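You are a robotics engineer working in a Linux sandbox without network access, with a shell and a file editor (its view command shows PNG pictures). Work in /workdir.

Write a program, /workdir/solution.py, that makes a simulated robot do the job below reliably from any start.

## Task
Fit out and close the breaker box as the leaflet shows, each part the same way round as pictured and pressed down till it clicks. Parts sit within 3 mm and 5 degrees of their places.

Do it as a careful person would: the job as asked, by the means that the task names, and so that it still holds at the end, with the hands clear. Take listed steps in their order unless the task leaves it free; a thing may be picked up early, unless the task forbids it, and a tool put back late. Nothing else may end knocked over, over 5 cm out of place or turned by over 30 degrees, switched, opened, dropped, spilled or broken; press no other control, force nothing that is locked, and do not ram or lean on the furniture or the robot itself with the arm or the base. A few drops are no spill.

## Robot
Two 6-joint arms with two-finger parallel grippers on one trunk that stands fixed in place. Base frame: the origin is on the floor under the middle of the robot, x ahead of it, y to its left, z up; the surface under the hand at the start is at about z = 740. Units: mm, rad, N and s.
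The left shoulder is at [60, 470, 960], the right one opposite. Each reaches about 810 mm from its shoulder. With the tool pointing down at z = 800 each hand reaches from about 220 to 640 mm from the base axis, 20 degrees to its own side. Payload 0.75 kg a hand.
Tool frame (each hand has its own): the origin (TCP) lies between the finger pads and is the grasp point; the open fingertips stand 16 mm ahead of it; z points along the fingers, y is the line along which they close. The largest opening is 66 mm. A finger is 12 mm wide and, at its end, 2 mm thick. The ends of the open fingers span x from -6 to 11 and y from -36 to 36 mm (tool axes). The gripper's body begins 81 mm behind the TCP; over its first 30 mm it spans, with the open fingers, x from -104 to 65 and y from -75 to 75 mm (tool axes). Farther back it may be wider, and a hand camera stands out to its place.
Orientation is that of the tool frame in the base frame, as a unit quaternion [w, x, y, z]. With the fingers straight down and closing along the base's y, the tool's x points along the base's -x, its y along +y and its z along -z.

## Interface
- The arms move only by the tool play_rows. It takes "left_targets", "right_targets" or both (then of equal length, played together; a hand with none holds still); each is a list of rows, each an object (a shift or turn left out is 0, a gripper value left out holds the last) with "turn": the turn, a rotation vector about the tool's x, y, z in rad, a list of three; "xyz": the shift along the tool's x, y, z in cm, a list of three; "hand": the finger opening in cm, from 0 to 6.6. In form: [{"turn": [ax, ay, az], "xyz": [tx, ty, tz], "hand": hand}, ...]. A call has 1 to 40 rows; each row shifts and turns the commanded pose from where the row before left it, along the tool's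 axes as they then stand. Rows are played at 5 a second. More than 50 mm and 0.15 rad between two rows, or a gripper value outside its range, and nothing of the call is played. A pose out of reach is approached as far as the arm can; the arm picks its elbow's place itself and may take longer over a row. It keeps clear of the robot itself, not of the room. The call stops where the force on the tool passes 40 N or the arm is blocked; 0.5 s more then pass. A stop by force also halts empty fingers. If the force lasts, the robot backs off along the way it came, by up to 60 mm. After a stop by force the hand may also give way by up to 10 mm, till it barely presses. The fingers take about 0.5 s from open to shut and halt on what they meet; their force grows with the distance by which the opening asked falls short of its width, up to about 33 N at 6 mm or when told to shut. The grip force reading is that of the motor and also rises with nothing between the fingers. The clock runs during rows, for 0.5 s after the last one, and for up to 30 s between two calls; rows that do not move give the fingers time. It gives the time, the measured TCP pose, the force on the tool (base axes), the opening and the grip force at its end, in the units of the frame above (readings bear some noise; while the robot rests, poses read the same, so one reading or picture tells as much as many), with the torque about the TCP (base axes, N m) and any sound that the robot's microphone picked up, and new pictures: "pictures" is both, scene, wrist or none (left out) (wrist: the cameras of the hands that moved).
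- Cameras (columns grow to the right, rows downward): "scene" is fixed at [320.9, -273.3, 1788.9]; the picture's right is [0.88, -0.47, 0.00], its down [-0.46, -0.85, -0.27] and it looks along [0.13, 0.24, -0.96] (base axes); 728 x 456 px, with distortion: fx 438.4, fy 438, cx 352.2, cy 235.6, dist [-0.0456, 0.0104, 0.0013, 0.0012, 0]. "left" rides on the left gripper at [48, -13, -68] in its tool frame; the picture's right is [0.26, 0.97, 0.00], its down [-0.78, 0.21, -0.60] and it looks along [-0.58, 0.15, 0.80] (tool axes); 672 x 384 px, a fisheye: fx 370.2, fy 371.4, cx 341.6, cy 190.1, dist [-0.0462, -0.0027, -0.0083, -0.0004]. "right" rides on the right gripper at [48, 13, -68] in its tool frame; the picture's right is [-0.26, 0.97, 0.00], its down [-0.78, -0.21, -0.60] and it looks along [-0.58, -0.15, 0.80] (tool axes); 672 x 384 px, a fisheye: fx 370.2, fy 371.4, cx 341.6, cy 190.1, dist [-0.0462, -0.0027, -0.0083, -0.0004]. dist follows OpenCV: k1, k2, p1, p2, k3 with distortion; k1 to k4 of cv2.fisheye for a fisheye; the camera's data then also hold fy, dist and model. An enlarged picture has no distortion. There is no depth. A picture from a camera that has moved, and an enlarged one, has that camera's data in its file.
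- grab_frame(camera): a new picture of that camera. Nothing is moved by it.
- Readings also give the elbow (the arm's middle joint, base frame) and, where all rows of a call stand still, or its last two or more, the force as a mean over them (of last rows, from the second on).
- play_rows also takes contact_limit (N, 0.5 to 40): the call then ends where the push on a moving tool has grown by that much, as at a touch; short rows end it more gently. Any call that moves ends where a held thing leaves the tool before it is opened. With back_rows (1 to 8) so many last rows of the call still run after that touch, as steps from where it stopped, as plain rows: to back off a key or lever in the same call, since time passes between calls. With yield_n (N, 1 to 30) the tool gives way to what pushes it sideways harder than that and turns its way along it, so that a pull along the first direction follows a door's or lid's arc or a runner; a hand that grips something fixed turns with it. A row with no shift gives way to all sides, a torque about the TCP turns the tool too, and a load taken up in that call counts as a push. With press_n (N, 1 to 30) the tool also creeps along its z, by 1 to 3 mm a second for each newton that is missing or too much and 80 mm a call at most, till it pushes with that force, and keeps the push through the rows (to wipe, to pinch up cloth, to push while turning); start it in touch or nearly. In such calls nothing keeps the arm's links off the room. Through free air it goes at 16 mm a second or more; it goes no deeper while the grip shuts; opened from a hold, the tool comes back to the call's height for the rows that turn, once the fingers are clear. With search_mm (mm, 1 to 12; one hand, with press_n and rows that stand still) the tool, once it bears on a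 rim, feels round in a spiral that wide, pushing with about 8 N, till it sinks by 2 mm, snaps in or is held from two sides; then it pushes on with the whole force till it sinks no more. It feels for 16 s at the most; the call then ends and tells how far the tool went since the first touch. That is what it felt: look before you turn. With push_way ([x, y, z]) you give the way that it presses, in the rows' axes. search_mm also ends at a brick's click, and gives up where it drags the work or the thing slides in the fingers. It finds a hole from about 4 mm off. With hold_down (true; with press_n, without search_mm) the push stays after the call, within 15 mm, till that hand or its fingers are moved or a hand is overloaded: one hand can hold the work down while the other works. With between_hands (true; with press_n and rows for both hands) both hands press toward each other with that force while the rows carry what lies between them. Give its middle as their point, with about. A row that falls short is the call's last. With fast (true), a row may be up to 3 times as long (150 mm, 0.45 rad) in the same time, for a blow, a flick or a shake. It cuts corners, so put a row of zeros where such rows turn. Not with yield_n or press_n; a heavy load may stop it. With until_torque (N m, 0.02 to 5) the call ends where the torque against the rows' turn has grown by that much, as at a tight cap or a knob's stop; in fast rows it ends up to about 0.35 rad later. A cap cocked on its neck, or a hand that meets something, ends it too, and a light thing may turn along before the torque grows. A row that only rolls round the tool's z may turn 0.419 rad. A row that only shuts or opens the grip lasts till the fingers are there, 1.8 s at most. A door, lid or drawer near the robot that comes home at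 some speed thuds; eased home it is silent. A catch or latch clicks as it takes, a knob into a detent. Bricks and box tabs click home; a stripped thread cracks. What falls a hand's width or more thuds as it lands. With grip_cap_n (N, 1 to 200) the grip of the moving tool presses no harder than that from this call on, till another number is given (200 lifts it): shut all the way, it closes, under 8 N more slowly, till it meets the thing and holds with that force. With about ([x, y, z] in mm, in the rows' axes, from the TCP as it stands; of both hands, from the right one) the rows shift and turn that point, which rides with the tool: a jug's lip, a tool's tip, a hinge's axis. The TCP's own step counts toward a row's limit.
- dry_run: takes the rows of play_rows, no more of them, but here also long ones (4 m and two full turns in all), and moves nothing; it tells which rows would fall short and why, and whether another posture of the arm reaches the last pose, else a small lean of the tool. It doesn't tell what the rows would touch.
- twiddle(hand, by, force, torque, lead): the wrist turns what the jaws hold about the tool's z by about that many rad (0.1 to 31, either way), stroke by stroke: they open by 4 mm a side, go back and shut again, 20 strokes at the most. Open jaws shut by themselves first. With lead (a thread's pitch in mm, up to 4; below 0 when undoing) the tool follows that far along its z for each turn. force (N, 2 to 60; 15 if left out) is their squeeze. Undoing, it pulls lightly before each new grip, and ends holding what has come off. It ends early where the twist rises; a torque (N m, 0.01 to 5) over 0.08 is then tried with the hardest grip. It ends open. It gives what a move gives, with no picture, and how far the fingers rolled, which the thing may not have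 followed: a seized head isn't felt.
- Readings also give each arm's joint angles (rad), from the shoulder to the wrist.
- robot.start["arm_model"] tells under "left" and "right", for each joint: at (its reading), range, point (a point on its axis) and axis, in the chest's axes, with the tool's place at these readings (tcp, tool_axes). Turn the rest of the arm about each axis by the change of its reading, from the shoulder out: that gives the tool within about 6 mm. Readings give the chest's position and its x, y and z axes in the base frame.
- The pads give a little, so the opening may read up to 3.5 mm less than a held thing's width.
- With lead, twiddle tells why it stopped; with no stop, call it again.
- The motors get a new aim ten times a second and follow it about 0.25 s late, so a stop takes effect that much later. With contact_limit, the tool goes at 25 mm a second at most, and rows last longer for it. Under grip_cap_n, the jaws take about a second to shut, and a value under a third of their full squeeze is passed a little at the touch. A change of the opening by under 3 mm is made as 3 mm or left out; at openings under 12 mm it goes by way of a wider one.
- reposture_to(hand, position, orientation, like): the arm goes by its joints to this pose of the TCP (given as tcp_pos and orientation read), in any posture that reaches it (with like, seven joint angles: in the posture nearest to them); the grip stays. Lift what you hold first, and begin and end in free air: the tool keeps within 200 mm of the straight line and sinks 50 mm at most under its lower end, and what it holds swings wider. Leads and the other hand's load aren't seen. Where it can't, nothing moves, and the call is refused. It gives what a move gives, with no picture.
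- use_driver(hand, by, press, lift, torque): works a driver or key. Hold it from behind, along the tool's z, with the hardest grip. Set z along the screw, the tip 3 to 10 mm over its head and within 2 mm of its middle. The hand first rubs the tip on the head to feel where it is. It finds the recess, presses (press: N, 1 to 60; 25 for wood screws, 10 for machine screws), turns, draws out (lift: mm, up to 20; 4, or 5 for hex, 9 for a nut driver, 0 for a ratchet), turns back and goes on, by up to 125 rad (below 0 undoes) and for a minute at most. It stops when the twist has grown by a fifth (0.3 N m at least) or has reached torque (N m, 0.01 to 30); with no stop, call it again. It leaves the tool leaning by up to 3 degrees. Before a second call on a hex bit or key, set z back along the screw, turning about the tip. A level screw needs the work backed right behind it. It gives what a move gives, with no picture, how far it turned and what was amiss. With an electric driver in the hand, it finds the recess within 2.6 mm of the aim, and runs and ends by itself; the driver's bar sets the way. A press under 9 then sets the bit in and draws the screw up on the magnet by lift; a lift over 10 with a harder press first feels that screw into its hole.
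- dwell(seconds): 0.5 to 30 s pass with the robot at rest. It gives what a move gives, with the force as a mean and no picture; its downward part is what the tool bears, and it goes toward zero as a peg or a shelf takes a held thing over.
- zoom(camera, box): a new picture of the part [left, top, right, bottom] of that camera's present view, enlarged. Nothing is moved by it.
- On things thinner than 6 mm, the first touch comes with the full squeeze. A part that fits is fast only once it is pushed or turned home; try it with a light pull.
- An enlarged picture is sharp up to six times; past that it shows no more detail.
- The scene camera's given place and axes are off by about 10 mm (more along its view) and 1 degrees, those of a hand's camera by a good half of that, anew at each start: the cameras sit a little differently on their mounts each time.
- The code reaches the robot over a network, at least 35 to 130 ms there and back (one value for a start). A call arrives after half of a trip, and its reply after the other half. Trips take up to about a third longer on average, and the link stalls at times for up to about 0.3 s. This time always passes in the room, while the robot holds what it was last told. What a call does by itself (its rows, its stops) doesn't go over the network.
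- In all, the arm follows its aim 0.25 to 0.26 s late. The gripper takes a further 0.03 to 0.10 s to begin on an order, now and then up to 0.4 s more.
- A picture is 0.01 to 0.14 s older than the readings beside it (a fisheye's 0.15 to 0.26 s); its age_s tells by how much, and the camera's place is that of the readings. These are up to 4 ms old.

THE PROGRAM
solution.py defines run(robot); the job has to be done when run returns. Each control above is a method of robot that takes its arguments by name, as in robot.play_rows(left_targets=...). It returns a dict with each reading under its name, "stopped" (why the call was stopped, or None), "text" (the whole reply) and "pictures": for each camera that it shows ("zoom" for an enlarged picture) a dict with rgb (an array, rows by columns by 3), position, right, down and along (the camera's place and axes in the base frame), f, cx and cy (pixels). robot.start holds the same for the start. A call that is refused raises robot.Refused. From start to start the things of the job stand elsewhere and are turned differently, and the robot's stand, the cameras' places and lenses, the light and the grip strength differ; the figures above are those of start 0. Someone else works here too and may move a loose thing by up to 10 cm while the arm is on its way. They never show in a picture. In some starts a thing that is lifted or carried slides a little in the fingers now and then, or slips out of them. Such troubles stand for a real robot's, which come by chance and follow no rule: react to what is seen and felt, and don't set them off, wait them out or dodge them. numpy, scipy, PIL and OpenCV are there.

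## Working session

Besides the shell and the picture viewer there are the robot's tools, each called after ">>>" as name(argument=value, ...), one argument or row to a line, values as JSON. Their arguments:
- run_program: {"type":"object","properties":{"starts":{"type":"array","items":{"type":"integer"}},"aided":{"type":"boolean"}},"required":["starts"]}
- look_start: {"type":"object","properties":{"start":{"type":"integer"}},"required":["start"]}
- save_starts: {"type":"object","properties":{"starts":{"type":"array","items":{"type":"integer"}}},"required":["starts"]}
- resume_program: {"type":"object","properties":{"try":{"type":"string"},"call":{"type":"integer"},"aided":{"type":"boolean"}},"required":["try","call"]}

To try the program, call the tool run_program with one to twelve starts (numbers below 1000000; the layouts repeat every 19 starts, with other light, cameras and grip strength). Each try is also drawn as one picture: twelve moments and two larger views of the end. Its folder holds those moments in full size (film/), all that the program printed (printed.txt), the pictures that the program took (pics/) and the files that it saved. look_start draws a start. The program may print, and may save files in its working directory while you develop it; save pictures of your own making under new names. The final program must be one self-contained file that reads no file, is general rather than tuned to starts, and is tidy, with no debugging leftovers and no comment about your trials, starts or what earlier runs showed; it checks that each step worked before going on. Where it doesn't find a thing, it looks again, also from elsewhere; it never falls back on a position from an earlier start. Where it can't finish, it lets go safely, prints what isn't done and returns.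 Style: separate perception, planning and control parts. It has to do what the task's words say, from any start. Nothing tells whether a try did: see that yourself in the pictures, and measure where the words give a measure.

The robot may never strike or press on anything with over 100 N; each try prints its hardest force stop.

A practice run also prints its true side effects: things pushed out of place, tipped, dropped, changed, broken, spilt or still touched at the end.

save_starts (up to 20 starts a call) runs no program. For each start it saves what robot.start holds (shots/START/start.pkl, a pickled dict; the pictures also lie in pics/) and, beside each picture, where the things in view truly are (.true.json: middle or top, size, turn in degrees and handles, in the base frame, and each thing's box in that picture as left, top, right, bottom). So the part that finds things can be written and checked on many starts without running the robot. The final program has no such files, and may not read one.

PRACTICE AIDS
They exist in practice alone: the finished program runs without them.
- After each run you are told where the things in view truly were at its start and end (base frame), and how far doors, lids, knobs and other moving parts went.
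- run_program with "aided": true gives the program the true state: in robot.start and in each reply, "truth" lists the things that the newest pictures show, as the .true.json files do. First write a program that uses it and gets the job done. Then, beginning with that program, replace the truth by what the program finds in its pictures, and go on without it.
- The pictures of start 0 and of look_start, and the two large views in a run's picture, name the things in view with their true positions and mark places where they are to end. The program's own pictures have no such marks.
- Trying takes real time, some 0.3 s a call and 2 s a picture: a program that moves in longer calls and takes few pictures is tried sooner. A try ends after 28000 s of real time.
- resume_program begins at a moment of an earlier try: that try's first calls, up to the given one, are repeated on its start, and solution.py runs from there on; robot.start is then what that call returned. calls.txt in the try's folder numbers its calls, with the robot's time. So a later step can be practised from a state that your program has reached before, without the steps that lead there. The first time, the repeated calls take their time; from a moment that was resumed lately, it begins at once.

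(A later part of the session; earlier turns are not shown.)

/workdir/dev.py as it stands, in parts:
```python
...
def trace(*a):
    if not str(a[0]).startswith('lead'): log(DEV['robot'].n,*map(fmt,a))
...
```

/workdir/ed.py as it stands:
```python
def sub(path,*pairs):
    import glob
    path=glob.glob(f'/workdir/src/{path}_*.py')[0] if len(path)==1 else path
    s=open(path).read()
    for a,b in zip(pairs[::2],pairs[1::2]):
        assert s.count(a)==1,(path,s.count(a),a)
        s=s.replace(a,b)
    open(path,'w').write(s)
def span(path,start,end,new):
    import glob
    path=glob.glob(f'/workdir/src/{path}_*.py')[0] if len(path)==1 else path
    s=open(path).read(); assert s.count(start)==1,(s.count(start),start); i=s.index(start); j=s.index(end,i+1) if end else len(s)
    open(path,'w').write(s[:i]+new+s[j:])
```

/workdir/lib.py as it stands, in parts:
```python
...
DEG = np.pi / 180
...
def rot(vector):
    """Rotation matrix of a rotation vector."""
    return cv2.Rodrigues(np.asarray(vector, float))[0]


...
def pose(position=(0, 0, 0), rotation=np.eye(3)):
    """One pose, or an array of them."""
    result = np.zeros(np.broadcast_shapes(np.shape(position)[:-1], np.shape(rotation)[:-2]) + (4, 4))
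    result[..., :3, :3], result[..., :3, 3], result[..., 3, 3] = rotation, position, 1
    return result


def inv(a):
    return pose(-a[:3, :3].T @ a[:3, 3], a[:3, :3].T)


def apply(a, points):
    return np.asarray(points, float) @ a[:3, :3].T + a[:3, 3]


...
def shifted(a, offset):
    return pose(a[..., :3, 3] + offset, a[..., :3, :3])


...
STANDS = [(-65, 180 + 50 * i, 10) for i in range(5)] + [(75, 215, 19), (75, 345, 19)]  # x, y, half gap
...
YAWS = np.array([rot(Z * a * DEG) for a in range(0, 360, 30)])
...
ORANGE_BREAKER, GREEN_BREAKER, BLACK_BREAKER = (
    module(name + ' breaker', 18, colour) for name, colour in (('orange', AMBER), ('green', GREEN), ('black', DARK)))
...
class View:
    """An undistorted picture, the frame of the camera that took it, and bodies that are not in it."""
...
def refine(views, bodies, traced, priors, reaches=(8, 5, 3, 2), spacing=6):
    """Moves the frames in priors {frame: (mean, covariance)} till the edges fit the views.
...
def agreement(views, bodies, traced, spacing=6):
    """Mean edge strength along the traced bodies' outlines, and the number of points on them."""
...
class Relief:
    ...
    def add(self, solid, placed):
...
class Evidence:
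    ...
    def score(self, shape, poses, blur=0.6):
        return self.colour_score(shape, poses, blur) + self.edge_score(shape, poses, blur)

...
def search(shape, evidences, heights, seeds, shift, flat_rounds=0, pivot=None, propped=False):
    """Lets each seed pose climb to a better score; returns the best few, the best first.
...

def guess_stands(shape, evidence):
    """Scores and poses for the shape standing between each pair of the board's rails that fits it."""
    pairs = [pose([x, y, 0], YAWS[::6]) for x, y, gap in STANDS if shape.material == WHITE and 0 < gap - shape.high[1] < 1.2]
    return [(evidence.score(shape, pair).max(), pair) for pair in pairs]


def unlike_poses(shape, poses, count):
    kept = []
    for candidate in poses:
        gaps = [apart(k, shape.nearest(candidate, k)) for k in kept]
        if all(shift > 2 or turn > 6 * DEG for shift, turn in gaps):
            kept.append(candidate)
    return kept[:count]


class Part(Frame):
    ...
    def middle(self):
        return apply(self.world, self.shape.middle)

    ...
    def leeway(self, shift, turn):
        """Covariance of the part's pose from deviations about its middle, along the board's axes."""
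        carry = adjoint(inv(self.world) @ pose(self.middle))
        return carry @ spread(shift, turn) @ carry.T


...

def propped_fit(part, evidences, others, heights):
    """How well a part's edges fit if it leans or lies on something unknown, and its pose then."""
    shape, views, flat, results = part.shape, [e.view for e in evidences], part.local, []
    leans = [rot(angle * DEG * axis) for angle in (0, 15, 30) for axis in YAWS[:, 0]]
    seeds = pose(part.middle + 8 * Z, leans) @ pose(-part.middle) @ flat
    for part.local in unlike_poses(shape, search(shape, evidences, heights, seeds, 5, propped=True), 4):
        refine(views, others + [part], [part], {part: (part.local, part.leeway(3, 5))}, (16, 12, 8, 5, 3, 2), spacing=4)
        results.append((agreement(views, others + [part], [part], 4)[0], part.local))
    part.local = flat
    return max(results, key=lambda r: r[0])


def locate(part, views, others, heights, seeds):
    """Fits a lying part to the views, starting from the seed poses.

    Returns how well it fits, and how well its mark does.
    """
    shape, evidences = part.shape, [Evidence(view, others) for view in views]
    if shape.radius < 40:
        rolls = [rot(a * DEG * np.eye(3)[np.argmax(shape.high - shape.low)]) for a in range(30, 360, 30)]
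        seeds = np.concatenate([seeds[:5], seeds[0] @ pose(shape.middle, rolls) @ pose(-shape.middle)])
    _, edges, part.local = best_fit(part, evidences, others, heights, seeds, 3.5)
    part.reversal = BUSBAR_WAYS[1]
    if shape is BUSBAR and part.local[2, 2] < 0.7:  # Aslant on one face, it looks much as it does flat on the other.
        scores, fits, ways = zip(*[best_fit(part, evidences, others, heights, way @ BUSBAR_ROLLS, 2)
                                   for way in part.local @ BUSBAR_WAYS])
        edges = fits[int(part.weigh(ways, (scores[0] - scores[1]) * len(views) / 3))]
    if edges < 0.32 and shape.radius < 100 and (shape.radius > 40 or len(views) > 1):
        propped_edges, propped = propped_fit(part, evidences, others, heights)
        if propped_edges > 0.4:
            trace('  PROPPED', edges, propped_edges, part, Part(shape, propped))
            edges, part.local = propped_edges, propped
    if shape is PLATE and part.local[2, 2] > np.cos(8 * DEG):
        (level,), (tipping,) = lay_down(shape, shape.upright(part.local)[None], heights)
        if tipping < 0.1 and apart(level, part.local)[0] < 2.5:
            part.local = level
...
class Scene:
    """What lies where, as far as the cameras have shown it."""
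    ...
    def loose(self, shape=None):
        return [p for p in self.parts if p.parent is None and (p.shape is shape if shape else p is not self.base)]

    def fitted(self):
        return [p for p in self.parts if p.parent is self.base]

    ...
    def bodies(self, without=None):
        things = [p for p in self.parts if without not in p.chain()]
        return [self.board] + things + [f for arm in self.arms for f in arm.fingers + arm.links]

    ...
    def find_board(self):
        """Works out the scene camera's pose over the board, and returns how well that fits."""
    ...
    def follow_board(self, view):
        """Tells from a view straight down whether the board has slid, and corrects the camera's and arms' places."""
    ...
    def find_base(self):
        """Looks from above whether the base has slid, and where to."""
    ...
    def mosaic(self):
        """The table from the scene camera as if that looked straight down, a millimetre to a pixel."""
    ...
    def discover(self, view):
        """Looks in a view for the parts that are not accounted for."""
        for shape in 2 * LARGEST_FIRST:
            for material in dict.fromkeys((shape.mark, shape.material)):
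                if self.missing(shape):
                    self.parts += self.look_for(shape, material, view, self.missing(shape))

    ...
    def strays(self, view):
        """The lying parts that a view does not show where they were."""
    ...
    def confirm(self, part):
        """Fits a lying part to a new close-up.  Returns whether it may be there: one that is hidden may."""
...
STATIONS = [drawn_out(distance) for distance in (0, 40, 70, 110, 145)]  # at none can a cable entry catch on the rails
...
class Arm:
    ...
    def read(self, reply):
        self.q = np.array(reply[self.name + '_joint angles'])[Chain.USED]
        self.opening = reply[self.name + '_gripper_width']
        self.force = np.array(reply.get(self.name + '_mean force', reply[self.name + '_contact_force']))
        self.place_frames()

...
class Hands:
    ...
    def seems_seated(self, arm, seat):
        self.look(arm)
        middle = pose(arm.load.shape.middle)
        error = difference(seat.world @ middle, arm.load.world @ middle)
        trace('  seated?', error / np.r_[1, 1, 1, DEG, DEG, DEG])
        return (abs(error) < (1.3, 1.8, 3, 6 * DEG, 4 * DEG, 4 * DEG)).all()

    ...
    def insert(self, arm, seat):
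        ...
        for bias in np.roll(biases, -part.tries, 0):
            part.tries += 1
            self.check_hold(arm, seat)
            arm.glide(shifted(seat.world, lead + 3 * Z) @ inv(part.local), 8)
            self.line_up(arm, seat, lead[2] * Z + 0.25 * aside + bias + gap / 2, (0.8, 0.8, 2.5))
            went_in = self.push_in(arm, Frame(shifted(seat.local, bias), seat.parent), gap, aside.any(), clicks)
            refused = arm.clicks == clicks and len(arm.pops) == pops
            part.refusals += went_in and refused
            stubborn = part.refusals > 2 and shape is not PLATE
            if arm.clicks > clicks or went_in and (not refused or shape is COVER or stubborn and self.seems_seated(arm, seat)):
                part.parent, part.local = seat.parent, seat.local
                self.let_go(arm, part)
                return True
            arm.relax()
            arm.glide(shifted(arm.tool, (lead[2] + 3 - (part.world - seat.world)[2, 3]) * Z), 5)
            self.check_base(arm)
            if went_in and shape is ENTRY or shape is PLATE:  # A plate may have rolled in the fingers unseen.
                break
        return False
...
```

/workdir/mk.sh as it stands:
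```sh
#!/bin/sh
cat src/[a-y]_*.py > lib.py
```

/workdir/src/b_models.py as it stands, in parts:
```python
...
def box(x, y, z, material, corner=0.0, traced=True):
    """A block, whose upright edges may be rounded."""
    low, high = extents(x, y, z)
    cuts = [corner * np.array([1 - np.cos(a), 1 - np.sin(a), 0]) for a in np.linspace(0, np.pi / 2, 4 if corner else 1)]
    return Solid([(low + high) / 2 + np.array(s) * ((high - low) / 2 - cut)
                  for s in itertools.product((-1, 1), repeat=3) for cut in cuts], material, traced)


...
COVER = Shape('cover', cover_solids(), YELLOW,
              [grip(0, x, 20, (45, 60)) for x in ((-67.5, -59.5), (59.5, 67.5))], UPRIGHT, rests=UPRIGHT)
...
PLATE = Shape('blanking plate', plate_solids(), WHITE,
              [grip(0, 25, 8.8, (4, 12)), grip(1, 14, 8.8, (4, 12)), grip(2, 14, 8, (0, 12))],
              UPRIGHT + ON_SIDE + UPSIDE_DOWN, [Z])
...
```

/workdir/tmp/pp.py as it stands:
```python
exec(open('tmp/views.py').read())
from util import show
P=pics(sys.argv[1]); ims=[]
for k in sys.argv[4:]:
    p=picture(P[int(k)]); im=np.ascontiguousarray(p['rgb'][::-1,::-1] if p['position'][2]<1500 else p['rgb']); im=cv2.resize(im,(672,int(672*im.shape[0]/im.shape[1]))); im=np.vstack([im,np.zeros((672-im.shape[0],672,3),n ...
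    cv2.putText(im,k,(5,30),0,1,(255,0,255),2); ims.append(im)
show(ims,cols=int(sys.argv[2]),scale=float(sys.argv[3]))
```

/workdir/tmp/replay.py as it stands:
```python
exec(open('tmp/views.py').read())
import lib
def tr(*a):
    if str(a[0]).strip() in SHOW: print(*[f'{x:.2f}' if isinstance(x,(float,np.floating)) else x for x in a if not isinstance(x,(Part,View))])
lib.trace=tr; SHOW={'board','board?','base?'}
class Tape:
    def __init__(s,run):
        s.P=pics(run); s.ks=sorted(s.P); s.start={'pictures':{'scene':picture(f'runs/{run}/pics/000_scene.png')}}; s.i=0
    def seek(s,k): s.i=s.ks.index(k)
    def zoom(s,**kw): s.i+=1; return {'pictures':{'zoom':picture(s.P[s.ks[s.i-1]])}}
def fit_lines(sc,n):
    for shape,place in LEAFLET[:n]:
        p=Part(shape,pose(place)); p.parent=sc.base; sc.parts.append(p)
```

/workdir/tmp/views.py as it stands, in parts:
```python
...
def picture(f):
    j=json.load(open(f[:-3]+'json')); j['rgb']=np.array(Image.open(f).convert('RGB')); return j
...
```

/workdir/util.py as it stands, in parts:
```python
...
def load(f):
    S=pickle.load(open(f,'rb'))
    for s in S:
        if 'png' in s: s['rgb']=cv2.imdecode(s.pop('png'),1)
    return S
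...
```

View /workdir/tmp/m.png

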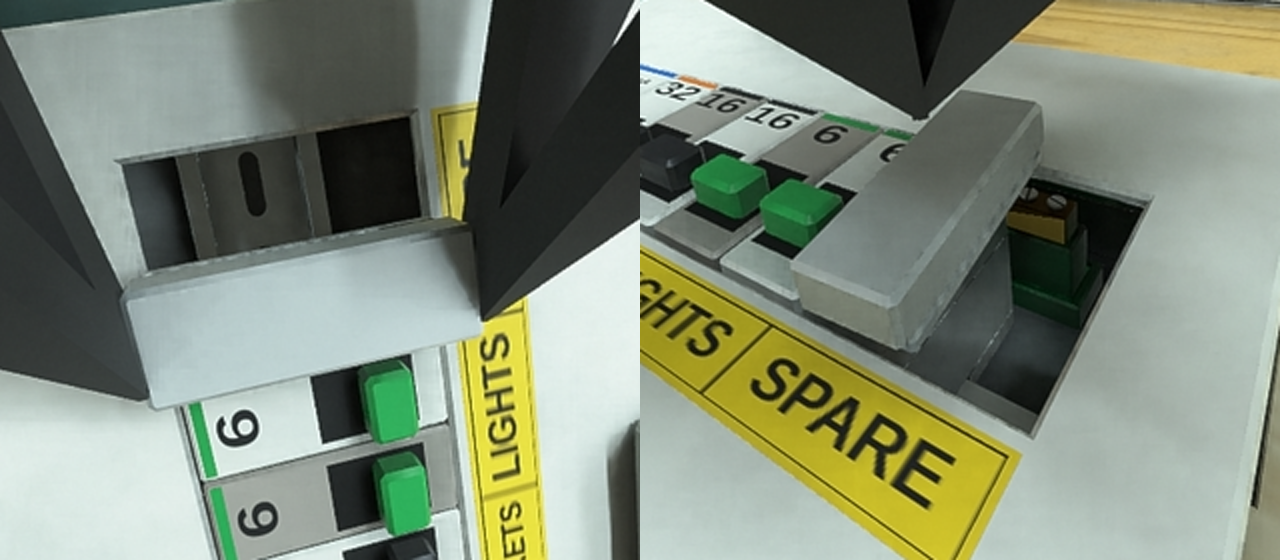

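```bash
cd /workdir && python3 - <<'E'
from ed import *
sub('i','''            stubborn = part.refusals > 2 and shape is not PLATE
            if arm.clicks > clicks or went_in and (not refused or shape is COVER or stubborn and self.seems_seated(arm, seat)):
''','''            may_stay = went_in and shape is not PLATE  # A plate that is left loose may fall into the box.
            if arm.clicks > clicks or may_stay and (
                    not refused or shape is COVER or part.refusals > 2 and self.seems_seated(arm, seat)):
''')
E
./mk.sh; sed -n 40,62p src/b_models.py; sed -n '/^def module_solids/,/^def /p;/^class Shape/,/^[A-Z_]* = /p' src/b_models.py; python3 - 065_start313 3 0.7 895 903 967 982 991 924 < tmp/pp.py
```

```text
    return [wall for s in (-1, 1) for wall in (
        box((x + s * inner[0], x + s * outer[0]), (y - outer[1], y + outer[1]), z, material),
        box((x - inner[0], x + inner[0]), (y + s * inner[1], y + s * outer[1]), z, material))]


STANDS = [(-65, 180 + 50 * i, 10) for i in range(5)] + [(75, 215, 19), (75, 345, 19)]  # x, y, half gap
BUSBAR_RAILS = np.array([-111, 0, 0])


def board_solids():
    solids = [box(159, 409, (-1, 0), MAT, corner=6), box(160, 410, (-8, -1), PINE, corner=6),
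              box((-198, 195), (-560, 440), (-30, -8), WOOD, traced=False)]
    solids += frame_of(55, 0, (79, 121), (91, 133), (0, 4), PINE)
    for s in (-1, 1):
        solids += [box((x - 30, x + 30), (y + s * gap, y + s * (gap + 4)), (0, 8), PINE)
                   for x, y, gap in STANDS]
        solids.append(box(BUSBAR_RAILS[0] + s * np.array([1.5, 5.5]), 50, (0, 8), PINE))
    return solids


def base_solids():
    solids = [box(78, 120, (0, 3), WHITE, corner=5), box((75, 78), 116, (3, 24), WHITE),
              box((-78, -75), 116, (3, 6), WHITE), box((-78, -75), 46.5, (6, 24), WHITE),
def module_solids(width, colour):
    w = width / 2 - 0.1
    return [box(41, w, (6, 38), WHITE), box(22.5, w, (38, 64), WHITE),
            box((-41, -18), w, (0, 6), WHITE), box((18, 41), w, (0, 6), WHITE),
            box((-17.2, 0.7), w - 2.1, (64, 64.1), DARK), box((-15.4, -7.5), w - 2.8, (64, 70.5), colour)]


def bar_solids(colour):
class Shape:
    """A kind of part.

    mark is the material by which it is told.  A grip is the axis along which the fingers shut and
    the block that they pinch.  parks are the rests in which it may be put down, twins the half
    turns that leave its look as it is, and swaps those of them in which it also fits.
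    """

    def __init__(self, name, solids, mark, grips, parks, twins=(), rests=range(6)):
        self.name, self.solids, self.grips = name, solids, grips
        self.material, self.mark = solids[0].material, mark
        vertices = np.vstack([s.vertices for s in solids])
        self.corners = vertices[ConvexHull(vertices).vertices]
        self.low, self.high = vertices.min(0), vertices.max(0)
        self.middle, self.radius = (self.low + self.high) / 2, np.linalg.norm(self.high - self.low) / 2
        self.twins = np.array([pose(self.middle, rot(axis * np.pi)) @ pose(-self.middle) for axis in (0 * Z, *twins)])
        self.swaps = self.twins[self.twins[:, 2, 2] > 0]
        self.turns, self.parks = distinct_turns(RESTS[list(rests)], self.twins), distinct_turns(RESTS[parks], self.swaps)
        self.slants = distinct_turns(SLANTS, self.twins) if len(rests) > 1 else self.turns
        self.ups = RESTS[UPRIGHT + parks, 2] @ self.twins[:, :3, :3]
        self.sample_faces()
        self.sample_edges()
        self.skin = np.vstack([self.corners, self.edge_points])

    def oddness(self, poses):
        """How far each pose is from the rests in which such a part mostly lies."""
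        overturned = -(poses[:, 2, :3] @ self.twins[:, :3, 2].T).max(1)
        return 1 - (poses[:, 2, :3] @ self.ups.reshape(-1, 3).T).max(1).clip(0, 1) + 0.5 * overturned.clip(0, 1)

    def upright(self, placed):
        """The pose with its z turned up, and its middle and the bearing of its x left as they are."""
        return pose(apply(placed, self.middle), rot(Z * np.arctan2(placed[1, 0], placed[0, 0]))) @ pose(-self.middle)

    def hidden(self, points, directions):
        return np.any([pierced(s, points, directions) for s in self.solids], axis=0).T

    def sample_faces(self):
        """Points on the surface, and for each line of sight the share that each has in what shows."""
        areas = np.array([ConvexHull(s.vertices).area for s in self.solids])
        materials = np.array([s.material for s in self.solids])
        self.areas = np.bincount(materials, areas)
        stress = np.where(materials == self.material, 1, max(1, 0.16 * areas.sum() / self.areas[self.mark]))
        density = (200 + 4 * self.radius) / (areas @ stress)
        patches = [scatter_points(s, k * density) for s, k in zip(self.solids, stress)]
        source = np.repeat(np.arange(len(areas)), [len(p[0]) for p in patches])
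        points, normals, weights = map(np.concatenate, zip(*patches))
        seen = ~self.hidden(points + 0.05 * normals, SIGHT_LINES) | (abs(SIGHT_LINES @ normals.T) < 0.05)
        outside = seen.mean(0) > 0.1
        self.points, self.normals, self.materials = points[outside], normals[outside], materials[source[outside]]
        self.exposure = np.float32(seen * weights * stress[source])[:, outside]
        self.exposure /= (self.exposure * np.maximum(SIGHT_LINES @ self.normals.T, 0)).sum(1).mean()

    def sample_edges(self):
        """Points on the edges, and for each line of sight the share that each has in the outline."""
        rows, spacing = [], 2 + self.radius / 8
        for solid in (s for s in self.solids if s.material != GREY):
            low, high = solid.vertices.min(0), solid.vertices.max(0)
            for axis, a, b in itertools.product(range(3), (-1, 1), (-1, 1)):
                out, along, count = np.roll([0, a, b], axis), np.eye(3)[axis], round((high - low)[axis] / spacing)
                rows += [((low + high + (out + t * along) * (high - low)) / 2, along, out)
                         for t in np.linspace(-1, 1, 2 * count + 1)[1::2]]
        points, along, out = np.array(rows).transpose(1, 0, 2)
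        front, back = (~self.hidden(points + 0.05 * out, way * SIGHT_LINES) for way in (1, -1))
        sharp = (front & back).mean(0) > 0.08
        self.edge_points, self.edge_axes = points[sharp], along[sharp].argmax(1)
        self.edge_exposure = np.float32(front * (0.3 + 0.7 * back))[:, sharp]
        self.edge_exposure /= self.edge_exposure.sum(1, keepdims=True)

    def nearest(self, placed, like):
        """Of the poses in which the part looks as placed, the one most like the given."""
        return min(placed @ self.twins, key=lambda p: apart(p, like)[1])


def grip(axis, x, y, z):
    return axis, extents(x, y, z)


def module(name, width, colour):
    w = width / 2 - 0.1
    grips = [grip(axis, 22.5, w, (38, 64)) for axis in (0, 1)] + [grip(1, 30, w, (6, 38))]
    return Shape(name, module_solids(width, colour), colour,
                 grips + [grip(2, x, w, (0, 38)) for x in ((-41, -25), (25, 41))], UPRIGHT + ON_SIDE)


def bar(name, colour):
    grips = [grip(0, 6, 14, (4, 22)), grip(0, 6, 14, (12, 22)), grip(1, 6, 26, (4, 22)), grip(2, 4, 14, (0, 30))]
    return Shape(name, bar_solids(colour), colour, grips, UPRIGHT + ON_FACE, [Z])


BASE = Shape('base', base_solids(), YELLOW, [grip(0, (-78, -75), 40, (8, 24))], UPRIGHT, rests=UPRIGHT)
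```

View /workdir/tmp/m.png

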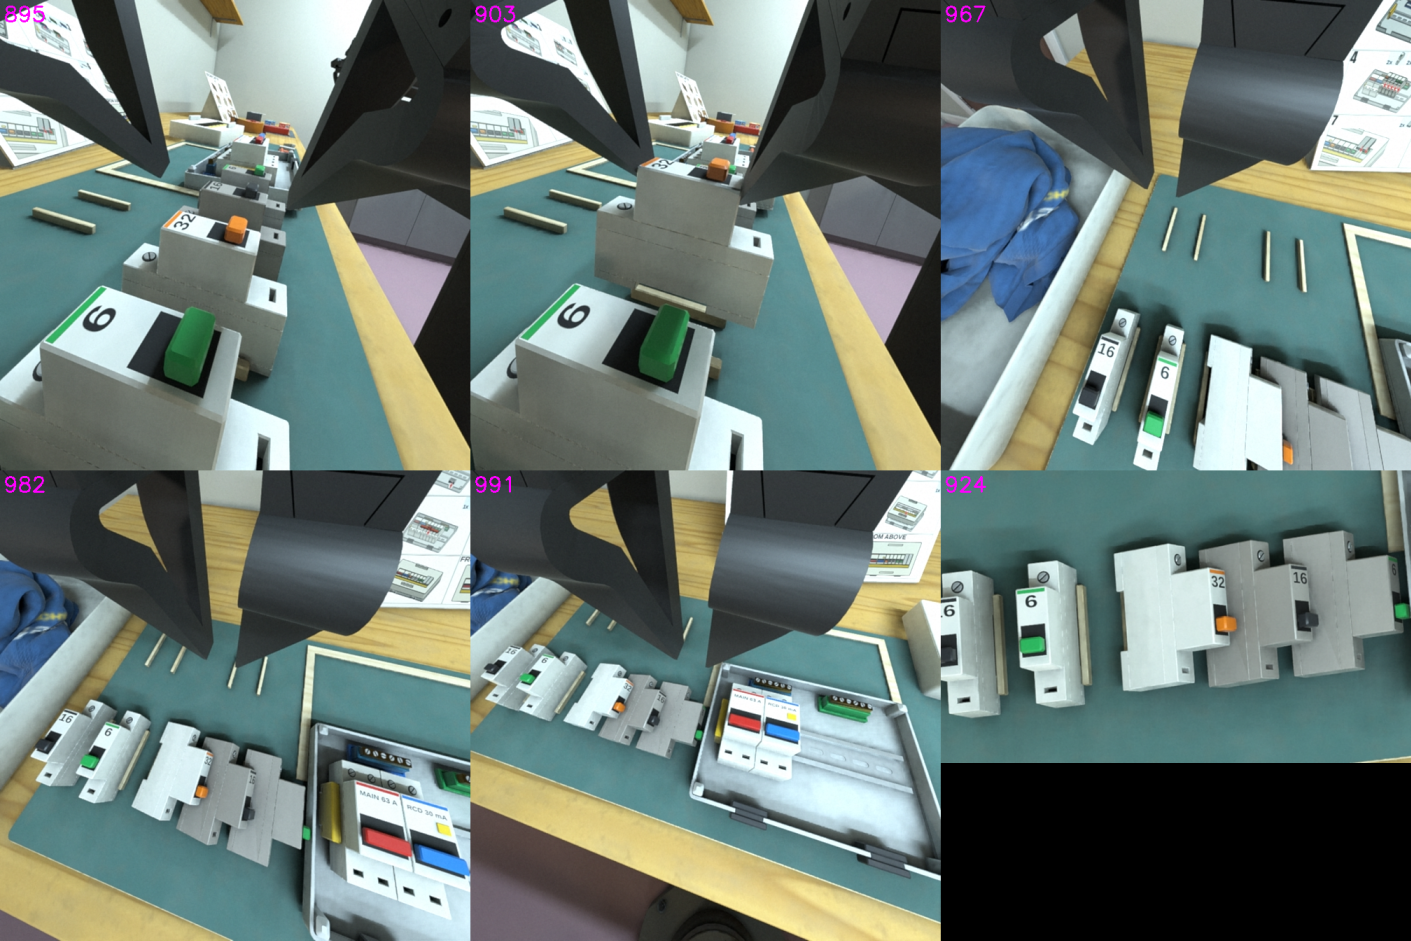

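```bash
cd /workdir && python3 - <<'E'
from ed import *
span('e','def guess_stands(shape, evidence):','def unlike_poses','''def stands_for(shape):
    """For each pair of the board's rails that fits a shape, its two poses standing between them."""
    return [pose([x, y, 0], YAWS[::6]) for x, y, gap in STANDS if shape.high[2] > 60 and 0 < gap - shape.high[1] < 1.2]


def toppled_poses(shape):
    """For each rail of a stand, the poses of a slim part that has fallen over it, as one of a row of dominoes does."""
    (_, half_width, _), height, tilts = shape.high, shape.middle[2], np.array([[52], [60], [68], [76]]) * DEG
    middles = (height * np.cos(tilts) + half_width * np.sin(tilts) + 1) * Z
    return [np.concatenate([pose(way[:3, 3] + middles + 22 * side * Y, Rotation.from_rotvec(-side * tilts * X).as_matrix()
                                 @ way[:3, :3]) @ pose(-shape.middle) for way in stand])
            for stand in stands_for(shape) for side in (-1, 1) if half_width < 10]


def guess_stands(shape, evidence):
    """Scores and poses for the shape standing in each stand, or fallen over there."""
    return [(evidence.score(shape, poses).max(), poses) for poses in stands_for(shape) + toppled_poses(shape)]


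''')
sub('e','''def propped_fit(part, evidences, others, heights):
    """How well a part's edges fit if it leans or lies on something unknown, and its pose then."""
    shape, views, flat, results = part.shape, [e.view for e in evidences], part.local, []
    leans = [rot(angle * DEG * axis) for angle in (0, 15, 30) for axis in YAWS[:, 0]]
    seeds = pose(part.middle + 8 * Z, leans) @ pose(-part.middle) @ flat
    for part.local in unlike_poses(shape, search(shape, evidences, heights, seeds, 5, propped=True), 4):
        refine(views, others + [part], [part], {part: (part.local, part.leeway(3, 5))}, (16, 12, 8, 5, 3, 2), spacing=4)
        results.append((agreement(views, others + [part], [part], 4)[0], part.local))
    part.local = flat
    return max(results, key=lambda r: r[0])
''','''def free_fit(shape, views, others, starts, shift, turn):
    """The best fit of a shape's edges from the first few starts, whatever it rests on, and its pose then."""
    part, results = Part(shape, pose()), []
    for part.local in unlike_poses(shape, starts[:30], 4):
        refine(views, others + [part], [part], {part: (part.local, part.leeway(shift, turn))}, (16, 12, 8, 5, 3, 2), spacing=4)
        results.append((agreement(views, others + [part], [part], 4)[0], part.local))
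    return max(results, key=lambda r: r[0])


def propped_fit(part, evidences, others, heights):
    """The fit of a part that leans or lies on something unknown."""
    leans = [rot(angle * DEG * axis) for angle in (0, 15, 30) for axis in YAWS[:, 0]]
    seeds = pose(part.middle + 8 * Z, leans) @ pose(-part.middle) @ part.local
    starts = search(part.shape, evidences, heights, seeds, 5, propped=True)
    return free_fit(part.shape, [e.view for e in evidences], others, starts, 3, 5)


def toppled_fit(shape, evidences, others, near):
    """The fit of a part that has fallen over in a stand near some pose."""
    groups = [poses for poses in toppled_poses(shape) if np.hypot(*apply(poses[0] - near, shape.middle)[:2]) < 26]
    if not groups:
        return 0, near
    starts = np.concatenate([shifted(poses, (x, y, 0)) for poses in groups for x in range(-12, 13, 4) for y in (-4, 0, 4)])
    starts = starts[np.argsort(-sum(e.score(shape, starts) for e in evidences))]
    return free_fit(shape, [e.view for e in evidences], others, starts, (3, 3, 0.8), (5, 2, 4))
''','''    if shape.radius < 40:
        rolls''','''    if shape.radius < 40:
        rolls''','''    if edges < 0.32 and shape.radius < 100 and''','''    if edges < 0.35:
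        toppled_edges, toppled = toppled_fit(shape, evidences, others, seeds[0])
        trace('  TOPPLED?', edges, toppled_edges, Part(shape, toppled)) if toppled_edges else 0
        if toppled_edges > max(0.26, 1.15 * edges):
            edges, part.local = toppled_edges, toppled
    if edges < 0.32 and shape.radius < 100 and''')
E
./mk.sh; sed -n '/^def apply(/,/^$/p;/^def shifted(/,/^$/p' lib.py; cat > tmp/dom.py <<'E'
exec(open('tmp/replay.py').read())
def desc(p): return f'{p.shape.name[:6]} {p.middle.round().astype(int)} t{round(np.arccos(p.local[2,2])/DEG)} x{p.local[0,0]:+.0f} f{p.fit:.2f}'
def tr(*a):
    if str(a[0]).strip() in SHOW: print(*[f'{x:.2f}' if isinstance(x,(float,np.floating)) else desc(x) if isinstance(x,Part) else x for x in a if not isinstance(x,View)])
lib.trace=tr; SHOW=set()
def case(run,first,k,last,nfit):
    global SHOW
    SHOW=set(); t=Tape(run); sc=Scene(t); sc.find_board(); real=sc.zoom
    def stage(k,last,fresh=False):
        sc.zoom=real; t.seek(k); view=sc.mosaic(); sc.follow_board(view); sc.find_base()
        for st in STATIONS[1:]*(k>20):
            t.seek(k+8); v=View(picture(t.P[k+8]),sc.camera); b=sc.base.local; a=agreement([view],sc.bodies(),[sc.base])[0]; sc.base.local=st; sc.find_base()
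            if agreement([view],sc.bodies(),[sc.base])[0]<a: sc.base.local=b
        cl=[p for p in (picture(t.P[j]) for j in t.ks if k+8<j<=last) if p['position'][2]>1500]
        def zoom(lo,hi):
            m=apply(inv(sc.camera.world),(np.add(lo,hi))/2); big=hi[0]-lo[0]>200
            return min(cl,key=lambda p:np.linalg.norm(p['f']*m[:2]/m[2]+(p['cx']-364,p['cy']-226))+(300 if (p['f']<2300)!=big else 0))
        sc.zoom=zoom; t0=time.time()
        for p in sc.strays(view):
            if not sc.confirm(p): sc.parts.remove(p)
        sc.discover(view); print(run,k,f'{time.time()-t0:.0f}s',[desc(p) for p in sc.loose() if 'breaker' in p.shape.name])
    stage(11,first); SHOW=set(sys.argv[1:])
    keep=[p for p in sc.parts if p is sc.base or 'breaker' in p.shape.name and p.shape is not ORANGE_BREAKER]
    sc.parts=list(keep); n0=len(keep); fit_lines(sc,6); sc.parts[n0:]=sc.parts[n0+6-nfit:]
    miss=sc.missing; sc.missing=lambda s: miss(s) if 'breaker' in s.name else 0
    stage(k,last); sc.parts=[sc.base]+sc.fitted(); stage(k,last)
def mos(run,a):
    t=Tape(run); S=[k for k in t.ks if json.load(open(t.P[k][:-3]+'json'))['position'][2]>1500]
    k=next(k for k in S if k>=a and all(k+i in S for i in range(9))); last=k
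    while last+1 in S: last+=1
    return k,last
for run,a,n in (('065_start313',905,6),('061_start289',263,2),('061_start289',307,2),('061_start291',222,2),('061_start288',451,2)):
    case(run,mos(run,11)[1],*mos(run,a),n)
E
python3 - < tmp/dom.py
```

```text
def apply(a, points):
    return np.asarray(points, float) @ a[:3, :3].T + a[:3, 3]

def shifted(a, offset):
    return pose(a[..., :3, 3] + offset, a[..., :3, :3])

065_start313 11 26s ['green  [-65 180  35] t0 x+1 f0.46', 'black  [-66 230  35] t0 x+1 f0.54']
065_start313 910 3s ['green  [-65 180  35] t0 x+1 f0.46', 'black  [-66 230  35] t0 x+1 f0.54', 'orange [-65 209  18] t66 x-1 f0.55', 'green  [-66 330  35] t0 x+1 f0.54', 'black  [-66 380  35] t0 x+1 f0.58']
065_start313 910 3s ['orange [-62 257  22] t70 x+1 f0.37', 'green  [-66 330  35] t0 x+1 f0.54', 'green  [-65 157  14] t79 x+1 f0.42', 'black  [-66 380  35] t0 x+1 f0.58', 'black  [-65 208  22] t65 x+1 f0.50']
061_start289 11 7s ['orange [-65 280  36] t1 x+1 f0.45', 'green  [-65 330  35] t1 x+1 f0.44', 'green  [-65 180  35] t0 x+1 f0.43', 'black  [-65 230  35] t0 x+1 f0.43', 'black  [-65 380  35] t1 x+1 f0.40']
061_start289 268 1s ['green  [-65 330  35] t1 x+1 f0.44', 'green  [-65 180  35] t0 x+1 f0.43', 'black  [-65 230  35] t0 x+1 f0.43', 'black  [-65 380  35] t1 x+1 f0.40', 'orange [-65 301  23] t62 x-1 f0.43']
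061_start289 268 8s ['orange [-66 302  26] t61 x+1 f0.26', 'green  [-66 356  19] t90 x+1 f0.47', 'green  [-65 150  10] t101 x+1 f0.40', 'black  [-66 302  26] t62 x-1 f0.29', 'black  [-65 251  27] t53 x+1 f0.25']
061_start289 11 6s ['orange [-65 280  36] t1 x+1 f0.45', 'green  [-65 330  35] t1 x+1 f0.44', 'green  [-65 180  35] t0 x+1 f0.43', 'black  [-65 230  35] t0 x+1 f0.43', 'black  [-65 380  35] t1 x+1 f0.40']
061_start289 313 1s ['green  [-65 330  35] t1 x+1 f0.44', 'green  [-65 180  35] t0 x+1 f0.43', 'black  [-65 230  35] t0 x+1 f0.43', 'black  [-65 380  35] t1 x+1 f0.40', 'orange [-65 301  23] t62 x+1 f0.43']
061_start289 313 9s ['orange [-66 302  26] t62 x+1 f0.25', 'green  [-66 356  19] t90 x+1 f0.47', 'green  [-65 151  10] t99 x+1 f0.34', 'black  [-66 302  26] t61 x+1 f0.30', 'black  [-65 251  27] t53 x+1 f0.26']
061_start291 11 6s ['orange [-65 280  35] t0 x+1 f0.55', 'green  [-65 330  35] t0 x+1 f0.53', 'green  [-65 180  35] t0 x+1 f0.48', 'black  [-65 380  35] t0 x+1 f0.56', 'black  [-65 230  35] t0 x+1 f0.53']
061_start291 227 1s ['green  [-65 330  35] t0 x+1 f0.53', 'green  [-65 180  35] t0 x+1 f0.48', 'black  [-65 380  35] t0 x+1 f0.56', 'black  [-65 230  35] t0 x+1 f0.53', 'orange [-64 259  18] t70 x-1 f0.59']
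061_start291 227 2s ['orange [-64 259  18] t70 x+1 f0.39', 'green  [-65 330  35] t0 x+1 f0.49', 'green  [-64 153  11] t101 x+1 f0.48', 'black  [-65 380  35] t0 x+1 f0.56', 'black  [-71 202  47] t57 x+1 f0.41']
061_start288 11 6s ['orange [-65 280  36] t1 x+1 f0.54', 'green  [-65 330  36] t1 x+1 f0.54', 'green  [-65 180  35] t1 x+1 f0.44', 'black  [-65 379  37] t1 x+1 f0.55', 'black  [-65 230  35] t1 x+1 f0.53']
061_start288 457 4s ['green  [-65 330  36] t1 x+1 f0.54', 'green  [-65 180  35] t1 x+1 f0.44', 'black  [-65 230  35] t1 x+1 f0.53', 'orange [-65 209  26] t58 x+1 f0.53', 'black  [-65 152  18] t78 x+1 f0.29']
061_start288 457 12s ['green  [-65 330  36] t1 x+1 f0.50', 'green  [-65 152  10] t95 x+1 f0.46', 'black  [-65 209  23] t59 x+1 f0.48', 'black  [-67 206  45] t58 x+1 f0.40']
```

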